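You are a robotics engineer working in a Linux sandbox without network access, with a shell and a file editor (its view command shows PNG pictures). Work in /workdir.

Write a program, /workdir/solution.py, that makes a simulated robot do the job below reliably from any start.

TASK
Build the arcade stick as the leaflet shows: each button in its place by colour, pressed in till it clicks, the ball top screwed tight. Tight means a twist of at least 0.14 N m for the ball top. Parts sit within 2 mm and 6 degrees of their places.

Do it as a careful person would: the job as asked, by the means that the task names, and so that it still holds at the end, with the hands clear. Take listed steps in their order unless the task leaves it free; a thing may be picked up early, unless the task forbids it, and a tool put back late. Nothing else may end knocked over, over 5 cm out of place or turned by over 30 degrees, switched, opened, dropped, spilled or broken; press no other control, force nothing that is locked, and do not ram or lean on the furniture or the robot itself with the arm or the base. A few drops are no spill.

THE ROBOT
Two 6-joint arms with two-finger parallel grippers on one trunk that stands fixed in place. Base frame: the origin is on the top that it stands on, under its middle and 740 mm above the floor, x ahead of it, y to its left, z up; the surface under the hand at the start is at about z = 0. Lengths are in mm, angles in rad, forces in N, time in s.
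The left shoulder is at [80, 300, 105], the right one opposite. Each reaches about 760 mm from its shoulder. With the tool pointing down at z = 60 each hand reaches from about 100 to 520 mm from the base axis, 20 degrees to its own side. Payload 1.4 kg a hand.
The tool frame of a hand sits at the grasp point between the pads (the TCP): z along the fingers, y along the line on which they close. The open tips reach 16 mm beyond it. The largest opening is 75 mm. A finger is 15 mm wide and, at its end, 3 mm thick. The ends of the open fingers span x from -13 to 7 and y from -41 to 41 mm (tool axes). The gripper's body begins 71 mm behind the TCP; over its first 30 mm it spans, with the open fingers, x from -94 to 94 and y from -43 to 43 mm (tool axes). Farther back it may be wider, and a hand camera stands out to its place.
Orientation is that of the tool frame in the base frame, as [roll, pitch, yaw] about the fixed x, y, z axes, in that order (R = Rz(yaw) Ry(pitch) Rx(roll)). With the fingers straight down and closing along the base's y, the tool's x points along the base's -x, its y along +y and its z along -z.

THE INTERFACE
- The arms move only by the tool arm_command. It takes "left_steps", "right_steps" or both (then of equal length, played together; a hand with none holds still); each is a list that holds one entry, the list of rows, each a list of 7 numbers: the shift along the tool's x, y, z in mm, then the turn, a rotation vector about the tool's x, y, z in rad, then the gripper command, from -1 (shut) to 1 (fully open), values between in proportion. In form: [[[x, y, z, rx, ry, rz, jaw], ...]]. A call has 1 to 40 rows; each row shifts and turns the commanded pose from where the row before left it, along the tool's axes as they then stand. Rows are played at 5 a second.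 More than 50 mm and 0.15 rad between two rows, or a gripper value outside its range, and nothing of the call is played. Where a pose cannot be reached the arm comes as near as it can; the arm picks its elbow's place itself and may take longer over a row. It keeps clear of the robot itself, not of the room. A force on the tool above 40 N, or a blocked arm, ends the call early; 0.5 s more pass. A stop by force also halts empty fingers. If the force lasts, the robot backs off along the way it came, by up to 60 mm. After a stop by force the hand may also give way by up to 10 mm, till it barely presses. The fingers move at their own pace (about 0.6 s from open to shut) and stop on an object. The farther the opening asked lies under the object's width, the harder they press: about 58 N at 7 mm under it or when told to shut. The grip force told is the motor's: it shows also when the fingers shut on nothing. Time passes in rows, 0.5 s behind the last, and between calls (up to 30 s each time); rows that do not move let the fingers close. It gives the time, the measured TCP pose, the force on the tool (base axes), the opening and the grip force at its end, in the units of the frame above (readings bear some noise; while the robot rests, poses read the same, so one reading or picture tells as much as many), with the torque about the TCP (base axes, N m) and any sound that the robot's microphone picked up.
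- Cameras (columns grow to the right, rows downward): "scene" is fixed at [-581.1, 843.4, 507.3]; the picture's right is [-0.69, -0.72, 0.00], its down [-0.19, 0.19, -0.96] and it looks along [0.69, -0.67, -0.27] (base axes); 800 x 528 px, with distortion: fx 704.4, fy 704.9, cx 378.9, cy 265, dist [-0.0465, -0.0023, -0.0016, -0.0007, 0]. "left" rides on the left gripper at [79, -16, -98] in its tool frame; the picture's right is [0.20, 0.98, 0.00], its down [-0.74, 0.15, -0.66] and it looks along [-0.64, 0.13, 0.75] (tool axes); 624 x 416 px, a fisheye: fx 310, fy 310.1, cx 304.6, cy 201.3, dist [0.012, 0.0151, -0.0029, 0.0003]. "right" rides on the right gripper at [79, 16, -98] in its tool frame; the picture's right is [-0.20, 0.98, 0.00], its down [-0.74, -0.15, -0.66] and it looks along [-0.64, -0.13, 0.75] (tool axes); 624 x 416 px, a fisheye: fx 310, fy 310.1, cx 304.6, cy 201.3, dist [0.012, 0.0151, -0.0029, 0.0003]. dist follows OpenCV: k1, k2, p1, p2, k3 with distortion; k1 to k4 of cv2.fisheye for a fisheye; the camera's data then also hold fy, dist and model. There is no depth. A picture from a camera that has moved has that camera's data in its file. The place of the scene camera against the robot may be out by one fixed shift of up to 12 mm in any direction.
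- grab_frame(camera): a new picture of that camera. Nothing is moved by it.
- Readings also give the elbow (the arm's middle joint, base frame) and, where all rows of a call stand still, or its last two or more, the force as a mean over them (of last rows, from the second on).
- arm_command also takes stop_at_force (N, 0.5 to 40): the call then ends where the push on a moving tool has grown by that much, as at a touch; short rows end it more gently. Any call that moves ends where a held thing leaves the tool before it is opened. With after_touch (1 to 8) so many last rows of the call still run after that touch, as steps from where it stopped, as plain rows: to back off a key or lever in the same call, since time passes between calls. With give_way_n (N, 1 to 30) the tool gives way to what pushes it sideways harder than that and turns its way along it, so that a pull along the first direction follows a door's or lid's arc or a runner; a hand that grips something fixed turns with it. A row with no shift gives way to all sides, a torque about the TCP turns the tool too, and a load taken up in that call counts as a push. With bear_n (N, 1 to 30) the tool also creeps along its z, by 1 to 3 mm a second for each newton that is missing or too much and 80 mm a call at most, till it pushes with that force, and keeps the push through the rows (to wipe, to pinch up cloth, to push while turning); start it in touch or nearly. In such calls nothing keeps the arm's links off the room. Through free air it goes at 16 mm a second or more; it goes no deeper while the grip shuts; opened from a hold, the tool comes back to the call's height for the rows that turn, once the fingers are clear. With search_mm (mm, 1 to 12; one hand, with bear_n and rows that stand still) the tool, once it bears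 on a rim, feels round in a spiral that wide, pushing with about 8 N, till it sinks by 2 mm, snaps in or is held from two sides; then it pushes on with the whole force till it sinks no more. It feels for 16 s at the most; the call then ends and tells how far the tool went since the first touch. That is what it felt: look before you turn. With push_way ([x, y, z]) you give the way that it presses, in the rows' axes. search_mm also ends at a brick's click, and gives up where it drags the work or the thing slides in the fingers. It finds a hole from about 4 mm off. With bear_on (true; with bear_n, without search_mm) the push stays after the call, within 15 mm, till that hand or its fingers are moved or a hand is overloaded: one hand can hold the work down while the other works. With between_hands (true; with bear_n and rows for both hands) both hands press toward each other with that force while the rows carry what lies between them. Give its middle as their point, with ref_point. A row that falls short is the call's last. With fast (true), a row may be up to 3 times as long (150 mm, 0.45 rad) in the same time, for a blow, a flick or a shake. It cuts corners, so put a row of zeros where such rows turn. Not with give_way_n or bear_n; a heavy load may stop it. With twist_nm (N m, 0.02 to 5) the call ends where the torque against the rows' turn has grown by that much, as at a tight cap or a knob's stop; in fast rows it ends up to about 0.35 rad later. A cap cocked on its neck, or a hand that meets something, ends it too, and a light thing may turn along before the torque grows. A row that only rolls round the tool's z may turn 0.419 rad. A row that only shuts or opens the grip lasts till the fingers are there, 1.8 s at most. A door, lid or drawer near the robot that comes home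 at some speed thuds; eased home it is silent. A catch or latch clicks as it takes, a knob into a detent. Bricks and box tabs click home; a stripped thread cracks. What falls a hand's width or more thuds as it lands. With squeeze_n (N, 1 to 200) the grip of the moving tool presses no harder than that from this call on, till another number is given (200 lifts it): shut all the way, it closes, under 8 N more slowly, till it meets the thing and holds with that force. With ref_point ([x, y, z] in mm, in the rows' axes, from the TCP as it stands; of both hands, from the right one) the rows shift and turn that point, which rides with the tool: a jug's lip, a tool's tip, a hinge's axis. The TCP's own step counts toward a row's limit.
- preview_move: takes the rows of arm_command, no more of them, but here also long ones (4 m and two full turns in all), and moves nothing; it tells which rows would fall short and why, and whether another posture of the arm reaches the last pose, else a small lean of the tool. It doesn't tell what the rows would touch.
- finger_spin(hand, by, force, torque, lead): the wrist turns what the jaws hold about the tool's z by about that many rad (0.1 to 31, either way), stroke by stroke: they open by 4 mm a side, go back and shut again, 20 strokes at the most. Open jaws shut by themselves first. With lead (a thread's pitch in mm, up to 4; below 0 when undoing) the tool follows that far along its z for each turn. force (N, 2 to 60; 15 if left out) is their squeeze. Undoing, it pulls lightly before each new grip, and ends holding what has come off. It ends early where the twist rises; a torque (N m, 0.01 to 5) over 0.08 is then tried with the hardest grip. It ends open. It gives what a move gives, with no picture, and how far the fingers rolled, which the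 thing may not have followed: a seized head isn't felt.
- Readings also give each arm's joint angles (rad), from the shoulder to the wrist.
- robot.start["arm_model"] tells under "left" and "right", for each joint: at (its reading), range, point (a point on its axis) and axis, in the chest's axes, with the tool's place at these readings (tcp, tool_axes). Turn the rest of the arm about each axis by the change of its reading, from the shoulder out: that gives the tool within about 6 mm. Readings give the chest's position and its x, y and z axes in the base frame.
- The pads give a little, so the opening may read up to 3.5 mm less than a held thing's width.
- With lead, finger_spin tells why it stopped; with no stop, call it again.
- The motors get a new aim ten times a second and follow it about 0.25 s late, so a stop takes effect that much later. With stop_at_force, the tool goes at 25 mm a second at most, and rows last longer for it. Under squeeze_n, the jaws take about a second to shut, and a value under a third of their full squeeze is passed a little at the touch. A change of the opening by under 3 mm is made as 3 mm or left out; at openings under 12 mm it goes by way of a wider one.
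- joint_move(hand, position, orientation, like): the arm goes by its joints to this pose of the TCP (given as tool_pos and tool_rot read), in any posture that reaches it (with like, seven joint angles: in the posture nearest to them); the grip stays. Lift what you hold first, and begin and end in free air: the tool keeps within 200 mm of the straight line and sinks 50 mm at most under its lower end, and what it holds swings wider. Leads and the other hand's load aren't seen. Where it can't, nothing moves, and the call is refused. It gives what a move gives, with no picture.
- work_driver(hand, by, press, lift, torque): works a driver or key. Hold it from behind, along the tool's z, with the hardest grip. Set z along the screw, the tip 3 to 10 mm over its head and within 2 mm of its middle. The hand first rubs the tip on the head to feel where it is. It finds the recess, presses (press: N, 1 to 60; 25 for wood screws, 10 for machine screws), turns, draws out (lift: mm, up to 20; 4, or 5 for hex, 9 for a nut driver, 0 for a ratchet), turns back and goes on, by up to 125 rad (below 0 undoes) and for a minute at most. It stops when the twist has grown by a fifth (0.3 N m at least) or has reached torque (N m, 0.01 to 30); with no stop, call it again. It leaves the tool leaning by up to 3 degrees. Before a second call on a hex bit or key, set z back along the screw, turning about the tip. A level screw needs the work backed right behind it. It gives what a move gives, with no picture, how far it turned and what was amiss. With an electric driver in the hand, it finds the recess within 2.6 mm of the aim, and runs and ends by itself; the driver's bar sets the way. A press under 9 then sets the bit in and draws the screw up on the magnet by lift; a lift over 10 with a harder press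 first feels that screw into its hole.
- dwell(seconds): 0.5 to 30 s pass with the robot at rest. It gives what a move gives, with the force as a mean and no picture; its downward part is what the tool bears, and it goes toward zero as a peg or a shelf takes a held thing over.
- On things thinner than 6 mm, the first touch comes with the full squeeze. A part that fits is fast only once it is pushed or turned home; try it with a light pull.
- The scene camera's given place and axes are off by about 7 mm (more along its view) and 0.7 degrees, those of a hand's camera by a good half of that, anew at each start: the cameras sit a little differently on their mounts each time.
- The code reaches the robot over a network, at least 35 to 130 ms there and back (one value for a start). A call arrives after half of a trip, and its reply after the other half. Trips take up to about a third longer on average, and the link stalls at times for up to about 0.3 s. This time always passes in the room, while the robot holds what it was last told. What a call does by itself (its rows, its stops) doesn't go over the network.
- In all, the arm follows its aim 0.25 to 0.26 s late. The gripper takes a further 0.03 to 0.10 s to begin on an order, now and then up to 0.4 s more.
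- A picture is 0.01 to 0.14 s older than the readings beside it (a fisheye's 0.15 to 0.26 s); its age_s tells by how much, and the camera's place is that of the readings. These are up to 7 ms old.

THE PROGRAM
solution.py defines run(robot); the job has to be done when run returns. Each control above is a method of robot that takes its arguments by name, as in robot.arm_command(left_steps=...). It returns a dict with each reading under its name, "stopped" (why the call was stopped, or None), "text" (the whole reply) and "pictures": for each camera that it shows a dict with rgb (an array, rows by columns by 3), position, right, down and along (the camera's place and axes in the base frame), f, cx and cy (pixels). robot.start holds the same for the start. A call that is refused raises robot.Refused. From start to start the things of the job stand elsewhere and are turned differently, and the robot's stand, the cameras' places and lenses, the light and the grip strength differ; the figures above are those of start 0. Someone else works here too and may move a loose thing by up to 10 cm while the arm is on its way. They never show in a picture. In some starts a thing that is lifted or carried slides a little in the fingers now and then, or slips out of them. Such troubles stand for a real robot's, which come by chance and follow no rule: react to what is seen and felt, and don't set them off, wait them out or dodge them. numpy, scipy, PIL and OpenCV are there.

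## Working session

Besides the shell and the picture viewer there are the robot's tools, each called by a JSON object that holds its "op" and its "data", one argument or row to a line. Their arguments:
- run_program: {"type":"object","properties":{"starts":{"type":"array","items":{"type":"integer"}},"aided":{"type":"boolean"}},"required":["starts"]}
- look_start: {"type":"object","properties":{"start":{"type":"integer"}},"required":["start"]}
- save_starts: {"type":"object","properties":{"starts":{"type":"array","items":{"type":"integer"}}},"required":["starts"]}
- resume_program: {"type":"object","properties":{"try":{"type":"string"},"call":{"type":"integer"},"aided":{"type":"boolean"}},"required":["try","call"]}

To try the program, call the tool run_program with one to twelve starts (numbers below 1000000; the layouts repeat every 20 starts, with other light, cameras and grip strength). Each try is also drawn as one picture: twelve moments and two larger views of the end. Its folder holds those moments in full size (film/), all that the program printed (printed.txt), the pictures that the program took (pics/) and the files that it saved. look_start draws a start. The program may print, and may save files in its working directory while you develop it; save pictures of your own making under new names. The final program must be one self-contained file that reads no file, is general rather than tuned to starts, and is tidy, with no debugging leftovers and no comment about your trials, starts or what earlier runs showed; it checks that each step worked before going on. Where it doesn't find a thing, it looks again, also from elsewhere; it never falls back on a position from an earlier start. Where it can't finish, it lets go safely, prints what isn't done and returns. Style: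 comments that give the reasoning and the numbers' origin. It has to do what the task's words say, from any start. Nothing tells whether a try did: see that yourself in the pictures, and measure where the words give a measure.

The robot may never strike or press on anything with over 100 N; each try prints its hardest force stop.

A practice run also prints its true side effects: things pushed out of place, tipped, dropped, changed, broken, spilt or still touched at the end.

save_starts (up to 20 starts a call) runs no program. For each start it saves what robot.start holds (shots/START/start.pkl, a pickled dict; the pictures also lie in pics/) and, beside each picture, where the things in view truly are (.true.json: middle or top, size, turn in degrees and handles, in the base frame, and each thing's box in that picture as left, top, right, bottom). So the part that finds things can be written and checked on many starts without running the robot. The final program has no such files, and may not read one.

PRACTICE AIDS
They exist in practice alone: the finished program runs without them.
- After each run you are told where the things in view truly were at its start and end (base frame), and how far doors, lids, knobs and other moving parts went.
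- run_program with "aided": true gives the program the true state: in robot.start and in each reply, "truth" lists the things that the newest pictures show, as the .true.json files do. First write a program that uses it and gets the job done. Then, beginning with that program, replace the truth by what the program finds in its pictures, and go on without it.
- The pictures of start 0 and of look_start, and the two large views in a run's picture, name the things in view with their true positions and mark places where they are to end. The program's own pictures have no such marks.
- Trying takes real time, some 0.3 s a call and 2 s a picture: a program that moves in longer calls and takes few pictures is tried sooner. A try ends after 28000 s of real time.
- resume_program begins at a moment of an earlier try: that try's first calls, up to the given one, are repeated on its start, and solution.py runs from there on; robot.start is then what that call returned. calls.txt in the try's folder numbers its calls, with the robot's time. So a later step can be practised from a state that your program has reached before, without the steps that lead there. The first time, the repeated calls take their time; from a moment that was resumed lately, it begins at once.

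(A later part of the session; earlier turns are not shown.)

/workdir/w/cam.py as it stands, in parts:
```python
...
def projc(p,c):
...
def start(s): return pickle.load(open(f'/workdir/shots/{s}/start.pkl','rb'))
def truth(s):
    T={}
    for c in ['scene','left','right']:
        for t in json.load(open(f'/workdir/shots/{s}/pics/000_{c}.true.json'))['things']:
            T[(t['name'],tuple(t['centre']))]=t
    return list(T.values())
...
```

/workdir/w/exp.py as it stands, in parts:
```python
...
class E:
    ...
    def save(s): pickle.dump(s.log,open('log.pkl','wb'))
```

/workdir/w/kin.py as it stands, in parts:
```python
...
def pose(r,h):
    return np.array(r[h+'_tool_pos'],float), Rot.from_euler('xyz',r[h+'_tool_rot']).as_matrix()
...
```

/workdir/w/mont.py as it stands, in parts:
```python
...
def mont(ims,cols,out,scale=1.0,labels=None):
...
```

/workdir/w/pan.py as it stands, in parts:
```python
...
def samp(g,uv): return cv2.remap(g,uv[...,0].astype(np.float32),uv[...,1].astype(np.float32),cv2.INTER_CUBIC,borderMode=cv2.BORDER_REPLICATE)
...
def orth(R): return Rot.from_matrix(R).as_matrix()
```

{"op": "run_program", "data": {
  "starts": [0,13,15],
  "aided": true
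}}

```text
start 0: the program ran to its end; ended at 30 s after 30 calls; force stops 0; side effects: none; picture: runs/005_start0/film.png
truly, at the start (base frame, mm): dust washer middle [245.0, 206.0, 12.0], turned -90.0 degrees; teal button middle [497.0, 108.0, 19.0], turned -38.0 degrees; yellow button middle [379.0, -302.0, 20.0], turned 8.0 degrees; red button middle [320.0, 256.0, 20.0], turned 73.0 degrees; purple button middle [305.0, -204.0, 20.0], turned -90.0 degrees; red button middle [451.0, -229.0, 20.0], turned -147.0 degrees; purple button middle [488.0, 242.0, 20.0], turned 60.0 degrees; yellow button middle [240.0, -348.0, 18.0], turned -6.0 degrees; teal button middle [403.0, 187.0, 20.0], turned 64.0 degrees; small white button middle [388.0, 244.0, 20.0], turned -18.0 degrees; small white button middle [547.0, -372.0, 16.0], turned -42.0 degrees; ball top middle [370.0, -204.0, 21.0], turned -90.0 degrees; microfibre cloth middle [335.0, 462.0, 15.0], its own corners [[419.0, 430.0, 9.0], [357.0, 485.0, 1.0], [215.0, 510.0, 1.0], [357.0, 359.0, 1.0]], 26% lying open; arcade stick case middle [350.0, -14.0, 48.0], turned -90.0 degrees; arcade kit mat middle [350.0, -14.0, 7.0], turned -90.0 degrees; arcade stick leaflet middle [625.0, -14.0, 133.0], turned -90.0 degrees
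truly, at the end (base frame, mm): shaft sleeve middle [196.0, 156.0, 6.0], turned 91.0 degrees; dust washer middle [245.0, 206.0, 12.0], turned -90.0 degrees; teal button middle [497.0, 108.0, 19.0], turned -38.0 degrees; yellow button middle [379.0, -302.0, 20.0], turned 8.0 degrees; red button middle [320.0, 256.0, 20.0], turned 73.0 degrees; purple button middle [305.0, -204.0, 20.0], turned -90.0 degrees; red button middle [451.0, -229.0, 20.0], turned -147.0 degrees; purple button middle [488.0, 242.0, 20.0], turned 60.0 degrees; yellow button middle [240.0, -348.0, 18.0], turned -6.0 degrees; teal button middle [403.0, 187.0, 20.0], turned 64.0 degrees; small white button middle [388.0, 244.0, 20.0], turned -18.0 degrees; small white button middle [547.0, -372.0, 16.0], turned -42.0 degrees; ball top middle [370.0, -204.0, 21.0], turned -90.0 degrees; microfibre cloth middle [335.0, 462.0, 15.0], its own corners [[419.0, 430.0, 9.0], [357.0, 485.0, 1.0], [215.0, 510.0, 1.0], [357.0, 359.0, 1.0]], 26% lying open; arcade stick case middle [350.0, -14.0, 48.0], turned -90.0 degrees; arcade kit mat middle [350.0, -14.0, 7.0], turned -90.0 degrees

start 13: the program ran to its end; ended at 29 s after 30 calls; force stops 0; side effects: none; picture: runs/005_start13/film.png
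truly, at the start (base frame, mm): shaft sleeve middle [324.0, 203.0, 17.0], turned 26.0 degrees; dust washer middle [245.0, 256.0, 12.0], turned -90.0 degrees; teal button middle [430.0, 226.0, 20.0], turned -90.0 degrees; yellow button middle [370.0, -219.0, 20.0], turned -90.0 degrees; red button middle [261.0, 331.0, 20.0], turned 11.0 degrees; purple button middle [305.0, -154.0, 20.0], turned -90.0 degrees; red button middle [435.0, -154.0, 20.0], turned -90.0 degrees; purple button middle [468.0, 304.0, 20.0], turned -100.0 degrees; yellow button middle [249.0, -248.0, 20.0], turned -90.0 degrees; teal button middle [365.0, 226.0, 20.0], turned -90.0 degrees; small white button middle [370.0, 320.0, 20.0], turned -17.0 degrees; small white button middle [421.0, -248.0, 20.0], turned 87.0 degrees; ball top middle [370.0, -154.0, 21.0], turned -90.0 degrees; microfibre cloth middle [335.0, 512.0, 15.0], its own corners [[419.0, 480.0, 9.0], [357.0, 535.0, 1.0], [215.0, 560.0, 1.0], [357.0, 409.0, 1.0]], 26% lying open; arcade stick case middle [350.0, 36.0, 48.0], turned -90.0 degrees; arcade kit mat middle [350.0, 36.0, 7.0], turned -90.0 degrees
truly, at the end (base frame, mm): shaft sleeve middle [324.0, 203.0, 17.0], turned 26.0 degrees; dust washer middle [245.0, 256.0, 12.0], turned -90.0 degrees; teal button middle [430.0, 226.0, 20.0], turned -90.0 degrees; yellow button middle [370.0, -219.0, 20.0], turned -90.0 degrees; red button middle [261.0, 331.0, 20.0], turned 11.0 degrees; purple button middle [305.0, -154.0, 20.0], turned -90.0 degrees; red button middle [435.0, -154.0, 20.0], turned -90.0 degrees; purple button middle [468.0, 304.0, 20.0], turned -100.0 degrees; yellow button middle [249.0, -248.0, 20.0], turned -90.0 degrees; teal button middle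 [365.0, 226.0, 20.0], turned -90.0 degrees; small white button middle [370.0, 320.0, 20.0], turned -17.0 degrees; small white button middle [421.0, -248.0, 20.0], turned 87.0 degrees; ball top middle [370.0, -154.0, 21.0], turned -90.0 degrees; microfibre cloth middle [335.0, 512.0, 15.0], its own corners [[419.0, 480.0, 9.0], [357.0, 535.0, 1.0], [215.0, 560.0, 1.0], [357.0, 409.0, 1.0]], 26% lying open; arcade stick case middle [350.0, 36.0, 48.0], turned -90.0 degrees; arcade kit mat middle [350.0, 36.0, 7.0], turned -90.0 degrees

start 15: the program ran to its end; ended at 30 s after 30 calls; force stops 0; side effects: none; picture: runs/005_start15/film.png
truly, at the start (base frame, mm): shaft sleeve middle [274.0, 277.0, 17.0], turned 73.0 degrees; dust washer middle [195.0, 306.0, 12.0], turned -90.0 degrees; teal button middle [380.0, 276.0, 20.0], turned -90.0 degrees; yellow button middle [335.0, -170.0, 20.0], turned -128.0 degrees; red button middle [185.0, 359.0, 20.0], turned -29.0 degrees; purple button middle [171.0, -41.0, 20.0], turned -86.0 degrees; red button middle [408.0, -106.0, 20.0], turned 0.0 degrees; purple button middle [410.0, 380.0, 20.0], turned -26.0 degrees; yellow button middle [234.0, -202.0, 20.0], turned -173.0 degrees; teal button middle [315.0, 276.0, 20.0], turned -90.0 degrees; small white button middle [320.0, 341.0, 20.0], turned -90.0 degrees; small white button middle [350.0, -229.0, 20.0], turned -169.0 degrees; ball top middle [320.0, -104.0, 21.0], turned -90.0 degrees; arcade stick case middle [300.0, 86.0, 48.0], turned -90.0 degrees; arcade kit mat middle [300.0, 86.0, 7.0], turned -90.0 degrees; microfibre cloth middle [285.0, 562.0, 15.0], its own corners [[369.0, 530.0, 9.0], [307.0, 585.0, 1.0], [165.0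, 610.0, 1.0], [307.0, 459.0, 1.0]], 26% lying open
truly, at the end (base frame, mm): shaft sleeve middle [274.0, 277.0, 17.0], turned 73.0 degrees; dust washer middle [195.0, 306.0, 12.0], turned -90.0 degrees; teal button middle [380.0, 276.0, 20.0], turned -90.0 degrees; yellow button middle [335.0, -170.0, 20.0], turned -128.0 degrees; red button middle [185.0, 359.0, 20.0], turned -29.0 degrees; purple button middle [171.0, -41.0, 20.0], turned -86.0 degrees; red button middle [408.0, -106.0, 20.0], turned 0.0 degrees; purple button middle [410.0, 380.0, 20.0], turned -26.0 degrees; yellow button middle [234.0, -202.0, 20.0], turned -173.0 degrees; teal button middle [315.0, 276.0, 20.0], turned -90.0 degrees; small white button middle [320.0, 341.0, 20.0], turned -90.0 degrees; small white button middle [350.0, -229.0, 20.0], turned -169.0 degrees; ball top middle [320.0, -104.0, 21.0], turned -90.0 degrees; microfibre cloth middle [285.0, 562.0, 15.0], its own corners [[369.0, 530.0, 9.0], [307.0, 585.0, 1.0], [165.0, 610.0, 1.0], [307.0, 459.0, 1.0]], 26% lying open; arcade stick case middle [300.0, 86.0, 48.0], turned -90.0 degrees; arcade kit mat middle [300.0, 86.0, 7.0], turned -90.0 degrees
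```

```bash
cd /workdir/w && python3 -c "
from pan import *; from mont import *
ims=[]
L=pickle.load(open('../runs/005_start15/log.pkl','rb'))
print([l['r'][l['cam']+'_gripper_width'] for l in L])
for i in (0,3,7,10):
    im=L[i]['pic']['rgb'][100:340,100:520]
    ims.append(cv2.resize((255*(im/255)**0.7).astype('uint8')[:,:,::-1],None,fx=2,fy=2,interpolation=cv2.INTER_CUBIC))
mont(ims,2,'a.png')
print([t for t in truth(15) if 'purple' in t['name']])
"
```

```text
[74.9, 53.1, 30.0, 14.9, 0.0, 30.0, 74.9, 74.9, 53.1, 30.0, 14.9, 0.0, 30.0, 74.9]
[{'name': 'purple button', 'centre': [171.0, -41.0, 20.0], 'size': [32.0, 32.0, 32.0], 'yaw': -86.0, 'tilt': 0, 'foot_top_z': [4.0, 36.0]}, {'name': 'purple button', 'centre': [410.0, 380.0, 20.0], 'size': [32.0, 32.0, 32.0], 'yaw': -26.0, 'tilt': 0, 'foot_top_z': [4.0, 36.0]}]
```

View /workdir/w/a.png

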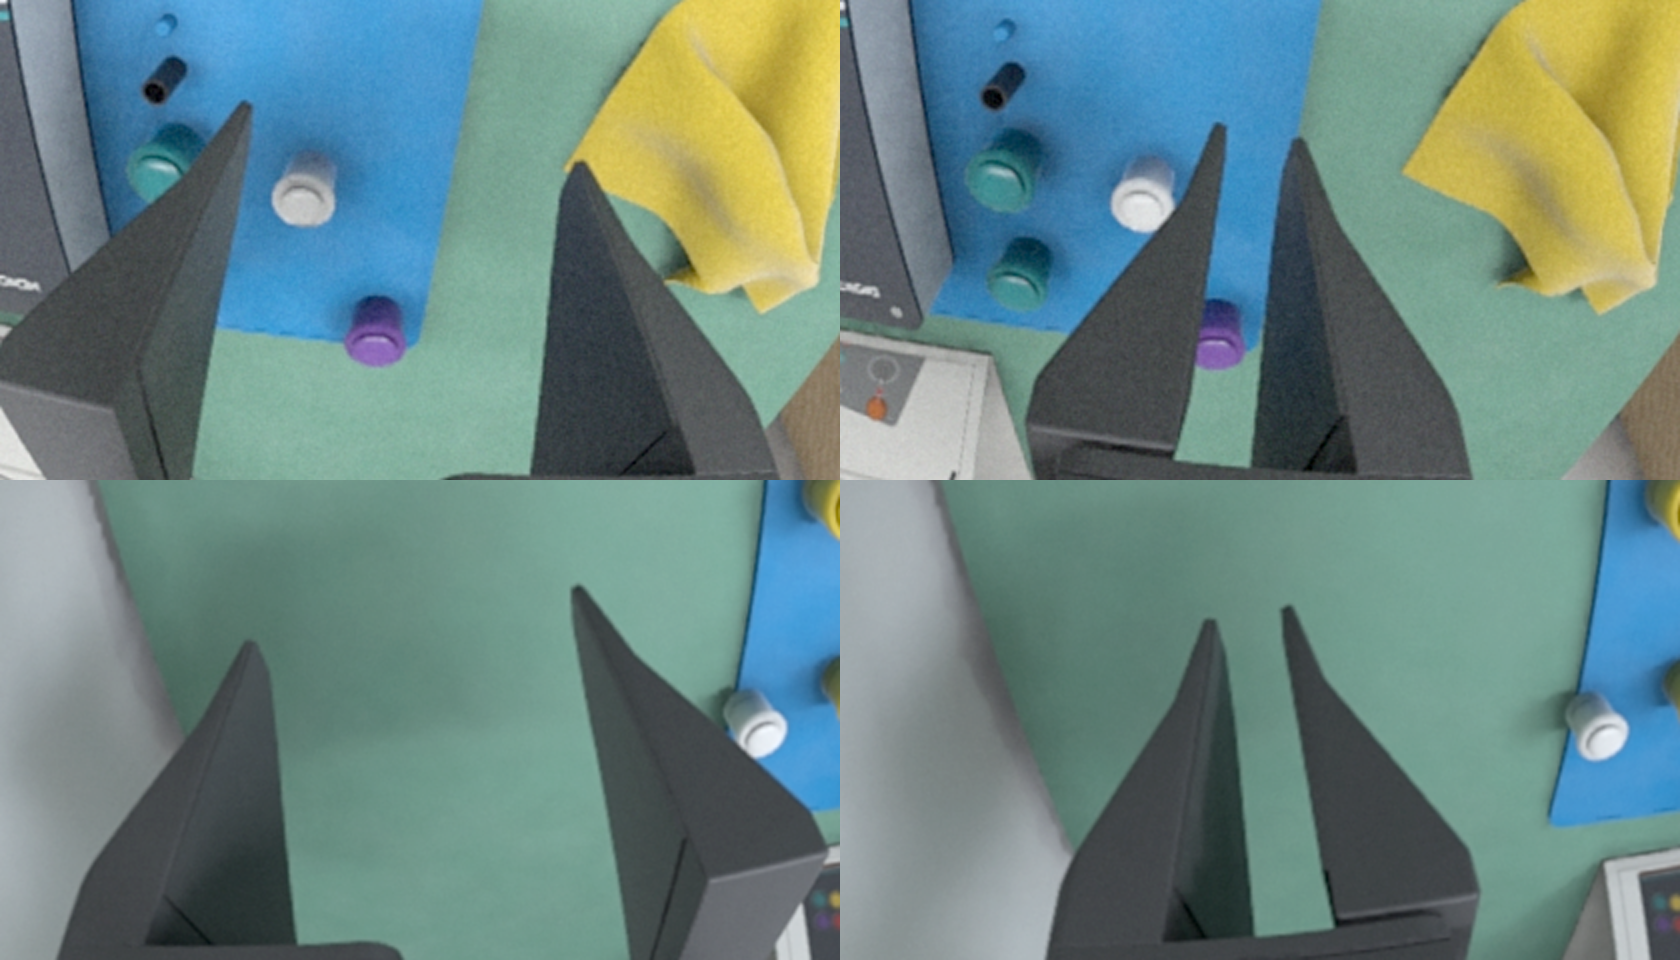

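```bash
cd /workdir/w && cat > a4.py <<'EOF'
from pan import *
from scipy.optimize import least_squares
p=start(1)['pictures']['left']
NOM={'left':(np.array([78.75,-16.2,-98]),orth([[0.203,0.9792,0],[-0.7385,0.153,-0.6566],[-0.6429,0.1333,0.7542]])),
     'right':(np.array([78.75,16.2,-98]),orth([[-0.203,0.9792,0],[-0.7385,-0.153,-0.6566],[-0.6429,-0.1333,0.7542]]))}
C,R=NOM['right']
def tri(a,b):
    s=least_squares(lambda x:np.r_[projc(p,R@([x[0],x[3]-37.5-x[1],x[2]]-C))-a,projc(p,R@([x[0],x[3]+37.5+x[1],x[2]]-C))-b,(x[0]-7)*0.2],[0,0,0,0]); return s.x
if __name__=='__main__':
  for a,b in (((145,298.5),(505.5,267)),((203.5,214),(418.5,188)),((222,180.5),(392,153)),((228,180.5),(386,154.5))): print(tri(a,b))
V0=np.array([[7,17,-56],[7,5,-14],[7,2.6,14],[7,0,14],[-3,0,14],[-50,1,-50],[7,1.5,-50]],float)
def pts(V,w,h):
    P=[];Q=[];S=[]
    for sg in (1,-1):
        near=(sg==1)==(h=='right')
        segs=[(0,1,12),(1,2,10),(2,3,2)]+([(3,4,4),(4,5,14)] if (not near or w>70) else [(3,6,12)] if w<20 else [])
        for a,b,n in segs:
            t=np.linspace(0.12,0.88,n)[:,None] if n>2 else np.array([[.4],[.6]])
            X=(V[a]+t*(V[b]-V[a])+[0,w/2,0])*[1,sg,1]; P.append(X); Q.append(X+0.01*(V[b]-V[a])*[1,sg,1]); S.append(np.full(n,sg))
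    return np.vstack(P),np.vstack(Q),np.concatenate(S)
def cam(h,x):
    C,R=NOM[h]; D=rot(x[3:]/57.3); return D@C+x[:3],R@D.T
def meas(g,V,w,h,x,rng):
    C,R=cam(h,x); P,Q,S=pts(V,w,h); uv=projc(p,(P-C)@R.T); t=projc(p,(Q-C)@R.T)-uv; t/=np.linalg.norm(t,axis=1)[:,None]
    n=np.c_[-t[:,1],t[:,0]]*S[:,None]
    s=np.arange(-rng-0.5,rng+0.51,0.5)
    v=samp(g,uv[:,None]+s[None,:,None]*n[:,None]); d=v[:,2:]-v[:,:-2]; s=s[1:-1]
    k=np.argmax(d*(1-0.3*(s/rng)**2),1).clip(1,len(s)-2); r=np.arange(len(k))
    a,b,e=d[r,k-1],d[r,k],d[r,k+1]
    off=s[k]+0.5*np.clip(0.5*(a-e)/np.minimum(a-2*b+e,-1e-6),-1,1)
    return uv+off[:,None]*n,n,b>6
def res(V,w,h,x,M):
    C,R=cam(h,x); P,Q,S=pts(V,w,h); uv=projc(p,(P-C)@R.T); t=projc(p,(Q-C)@R.T)-uv; t/=np.linalg.norm(t,axis=1)[:,None]
    return np.sum((uv-M[0])*np.c_[-t[:,1],t[:,0]],1)*M[2]
G=lambda im:cv2.GaussianBlur(im.astype(np.float32).max(2),(0,0),0.7)
if __name__=='__main__':
  D=[];k=0;H=[]
  for s in (0,13,15):
    L=pickle.load(open(f'../runs/005_start{s}/log.pkl','rb'))
    for h in NOM:
        D+=[(k,h,l['r'][h+'_gripper_width'],G(l['pic']['rgb'])) for l in L if l['cam']==h and l['r'][h+'_gripper_width']>5]; k+=1; H.append(h)
  X=np.zeros((k,6));V=V0.copy()
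  for rng in (14,14,10,6,4,2,2):
    Ms=[meas(g,V,w,h,X[k],rng) for k,h,w,g in D]
    def f(z):
        V=z[:21].reshape(7,3);X=z[21:].reshape(-1,6)
        return np.concatenate([res(V,w,h,X[k],M) for (k,h,w,g),M in zip(D,Ms)]+[(X*[.3,.3,.3,1.5,1.5,1.5]).ravel(),((V-V0)*np.array([.3,.05,.05,.05,.05,.3,.3])[:,None]*[1,.2,1]).ravel()])
    s=least_squares(f,np.r_[V.ravel(),X.ravel()],loss='cauchy',f_scale=rng/5,max_nfev=8); V=s.x[:21].reshape(7,3);X=s.x[21:].reshape(-1,6)
  print(np.median(np.abs(s.fun)),V,X)
  np.save('V.npy',V)
  for h in NOM:
    out=[]
    for s in range(20):
        st=start(s); g=G(st['pictures'][h]['rgb']); w=st[h+'_gripper_width']; x=np.zeros(6)
        for rng in (14,14,10,6,4,2,2):
            M=meas(g,V,w,h,x,rng); o=least_squares(lambda x:np.r_[res(V,w,h,x,M),x*[.1,.1,.1,.5,.5,.5]],x,loss='cauchy',f_scale=rng/5); x=o.x
        tp,tR=pose(st,h)
        out.append(np.r_[x,np.median(np.abs(o.fun)),tR.T@(st['pictures'][h]['position']-tp)-NOM[h][0]])
    out=np.array(out); print(h,out[[0,13,15,1,2,3]],out.mean(0),out.std(0),sep='\n')
EOF
time python3 a4.py
```

```text
[  7.    17.82 -53.02   3.31]
[  7.     3.14 -14.32   1.98]
[ 7.   -0.59  8.3   1.14]
[ 7.   -3.44  7.66  1.3 ]
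0.13121806296527144 [[  7.07  27.11 -55.95]
 [  6.96   7.58  -9.04]
 [  6.66   2.72  19.03]
 [  6.67  -0.55  17.15]
 [ -8.52  -0.27  14.34]
 [-65.45   3.35 -49.88]
 [  7.15   3.24 -50.  ]] [[-1.73 -4.75 -0.52 -0.09 -0.01  0.29]
 [-0.93  1.64  7.46 -0.11 -0.11 -0.19]
 [ 4.33  1.01  5.74  0.26  0.08 -0.22]
 [ 6.9   2.96 -2.35 -0.16 -0.46  0.01]
 [ 3.91 -1.81  1.79  0.03  0.07 -0.23]
 [ 6.54  0.5  -0.84 -0.26  0.09 -0.35]]
left
[[-1.64 -4.8  -0.68 -0.08  0.04  0.3   0.12  0.11  1.14 -0.21]
 [ 4.32  1.02  5.75  0.3   0.06 -0.18  0.1   0.02  1.24 -0.15]
 [ 3.78 -1.79  1.94  0.    0.09 -0.22  0.12 -0.97  1.11 -0.04]
 [-3.2  -1.84  4.02  0.19 -0.06 -0.06  0.12 -1.19 -0.37  0.14]
 [ 2.01 -1.18  7.16 -0.31  0.08  0.18  0.14 -1.08 -0.57  0.06]
 [-1.78  1.77  7.45 -0.28 -0.55 -0.11  0.09  0.61  1.13 -0.09]]
[ 1.4  -1.13  3.15 -0.09 -0.07 -0.03  0.12 -0.06  0.08 -0.15]
[3.5  1.89 2.87 0.23 0.23 0.2  0.02 0.86 0.97 0.2 ]
right
[[-0.84  1.61  7.36 -0.11 -0.09 -0.28  0.1   0.75  0.1   0.07]
 [ 6.97  2.98 -2.43 -0.05 -0.38  0.05  0.15  0.81  0.46  0.13]
 [ 6.47  0.47 -0.82 -0.25  0.05 -0.39  0.1   0.44  0.87  0.25]
 [ 1.52 -1.64  3.47 -0.28 -0.19 -0.3   0.12 -0.53  1.14 -0.29]
 [ 0.21 -6.28  2.55 -0.38 -0.18 -0.48  0.1  -0.6   0.67  0.17]
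 [ 0.99  2.24  1.23  0.09  0.24 -0.18  0.07  1.09  0.36  0.16]]
[ 1.74  0.23  2.23 -0.19 -0.19 -0.19  0.11  0.03  0.12  0.12]
[3.24 2.67 3.24 0.24 0.23 0.22 0.02 0.81 0.67 0.24]
real	0m22.062s
user	0m26.470s
sys	0m0.116s
```

```bash
cd /workdir/w
cat > a5.py <<'EOF'
from pan import *
import re
from scipy.optimize import least_squares
st=start(1); K={h:Kin(st,h) for h in ('left','right')}
run='004_start13'
lines=[l for l in open(f'../runs/{run}/printed.txt') if ' dq ' in l]
L=pickle.load(open(f'../runs/{run}/log.pkl','rb'))
DQ={float(l.split(' t ')[1].split()[0]):np.array(l.split('dq [')[1].split(']')[0].split(),float) for l in lines}
h='right'
F=[f for f in pickle.load(open(f'fit_{run}.pkl','rb')) if f['h']==h and f['tag']]
d0=None
for f in F:
    q=K[h].ik(f['tp'],f['tR'],f['q'])[0]
    dR=f['Rc'].T@f['Rr']; ttp=f['C']+f['c0']+dR@(f['tp']-f['Cr'])
    qt=K[h].ik(ttp,dR@f['tR'],q)[0]
    if d0 is None: d0=qt-q;q0=q
    print(np.round(1000*(q-q0)).astype(int),np.round(1000*(qt-q-d0),1),DQ[L[f['i']]['r']['time']].astype(int))
EOF
python3 a5.py
```

```text
[0 0 0 0 0 0] [0. 0. 0. 0. 0. 0.] [ 0 -1  4  1 -4 -1]
[-2  0 -4 -1  0  0] [-0.   0.3 -0.9  1.1 -0.5  0.2] [ 0 -2  3  0 -4  0]
[ -4   5 -10   1   0  -1] [ 0.5 -0.4  4.1 -0.6  0.4  0.5] [ 1 -3  1 -1 -3  2]
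[ -5   9 -15   2  -1  -2] [-0.4 -0.5  0.   1.4 -0.2  0.3] [ 1 -2  4 -2 -2  4]
[ -9   8 -15   0  -1  -4] [-0.4 -0.8  0.2  0.3  1.1 -0. ] [-2 -5  4 -3 -2  1]
[ -8   7 -15   0  -1  -3] [-2.6 -0.5 -0.6  1.1  0.1 -0.3] [-1 -2  0 -2 -2  0]
[ -5   6 -12   0  -1  -3] [-4.1 -0.2  0.4 -0.4  1.1 -0.1] [-1  0 -2 -1 -3  0]
[-5  6 -5 -1 -1 -3] [-4.9 -0.   0.9 -0.7  0.2 -0.9] [-1  1  3  0 -4 -2]
[-3  1  0 -1 -1 -3] [-5.3 -0.3  1.6 -1.6  0.4 -0.8] [-2  1  4  1 -4 -3]
[-1  1  1 -1 -1 -3] [-5.2  0.8 -0.  -0.5  0.7 -0.2] [-2  4  0  3 -5 -5]
[ 1 -2  5 -2 -1 -3] [-7.2  1.1 -0.4  0.1 -0.2 -1.8] [-1  3 -1  2 -4 -5]
[ 2 -6 10 -1  0 -1] [-6.4  0.7  0.1  0.2 -0.9 -1.8] [-1  0  2  3 -6 -6]
[ 5 -5 10 -2  1  1] [-6.7 -0.6  1.3 -0.9 -0.4 -2.7] [-2  0  6  1 -6 -7]
[ 7 -4  9 -2 -1  4] [-5.6 -0.3  0.2  0.2 -0.9 -1. ] [-2 -3  9  1 -6 -7]
[ 8 -3  4 -2 -1  4] [-4.7 -0.2 -0.5  0.8  0.6  0.2] [-1 -4  6 -1 -7 -6]
[11 -1 -2 -1  0  6] [-6.4 -2.5  3.1 -0.9 -1.4 -1.7] [-1 -6  6 -2 -7 -5]
[13  3 -5  0  1  9] [-5.3 -1.8  2.5 -0.9 -0.9 -0.6] [-2 -5  8 -3 -8 -4]
[12  1 -3 -2  1  9] [-4.  -0.6  1.6 -0.8 -0.8 -0.5] [ 0 -4  4 -2 -7 -5]
[10  0 -1 -3  1  8] [-2.8 -0.9  2.1 -2.  -0.3 -0.4] [ 1 -1  0 -1 -7 -3]
[ 8 -2  4 -2  1  8] [-0.4  0.2 -1.   1.1  0.5  0.6] [ 0  0  5  0 -6 -2]
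[ 7 -3  8 -2  1  9] [-0.1  1.2 -0.9 -0.4  0.1  0.2] [ 2  2  5  1 -6  0]
[ 6 -4  9 -2  1  9] [-0.2  1.6 -1.5  1.1 -0.4  0.1] [ 0  2  1  2 -5  2]
[ 3 -9 17 -5  1  8] [ 2.   0.5  0.1 -1.1  1.1  0.5] [ 1  1  4  1 -4  3]
[  3 -13  23  -8   1   8] [ 0.1  1.9 -2.2  0.4 -0.1 -0.1] [ 2  1  7 -2 -4  5]
[  2 -12  21  -9   0   7] [ 0.4  0.6  0.4 -1.1  0.2  0.3] [ 2  1  9 -6 -4  5]
[  1 -15  22  -9   0   6] [ 0.7  0.5  1.  -1.4  0.   0.2] [  0   0  10 -10  -4   5]
[  2 -13  15  -3   1   8] [ 1.  -0.5  2.2 -2.7  1.4  0.6] [  0   0  11 -10  -4   3]
[  1 -13  12  -3   1   8] [0.2 0.6 0.2 0.6 0.6 0.7] [  0   0  11 -11  -4   3]
[  2 -14   5   5   1   7] [-0.5  0.5  1.8 -1.8  1.1  0.4] [ 0  0  8 -9 -4  3]
[  2 -15  10   3   1   7] [-1.4  1.6 -2.5  2.   0.1  0.5] [ 2  0  8 -5 -4  3]
[  1 -13   9   6   1   6] [-0.   0.1 -0.2  0.8  1.3  0.7] [ 0  0  5 -2 -4  3]
[  2 -14  14   2   1   7] [-1.4  0.2 -0.6  0.8  0.1 -0.2] [ 2  0  5 -1 -4  3]
[  1 -14  15  -1   1   6] [-0.8 -1.9  1.9 -1.7  0.1 -0.9] [ 0 -1  2  1 -4  3]
[  2 -14  20  -5   1   7] [-1.2 -0.4  1.  -1.6 -0.4 -0.7] [ 0 -1  3  2 -4  3]
[  4 -14  24 -11   1   6] [-1.  -0.2 -0.6  0.8  0.9  0.3] [ 2 -1  4  1 -4  3]
[  3 -12  22  -8   2   8] [-0.3 -1.6  1.  -0.3  0.7 -0. ] [ 0 -1  1  5 -4  3]
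```

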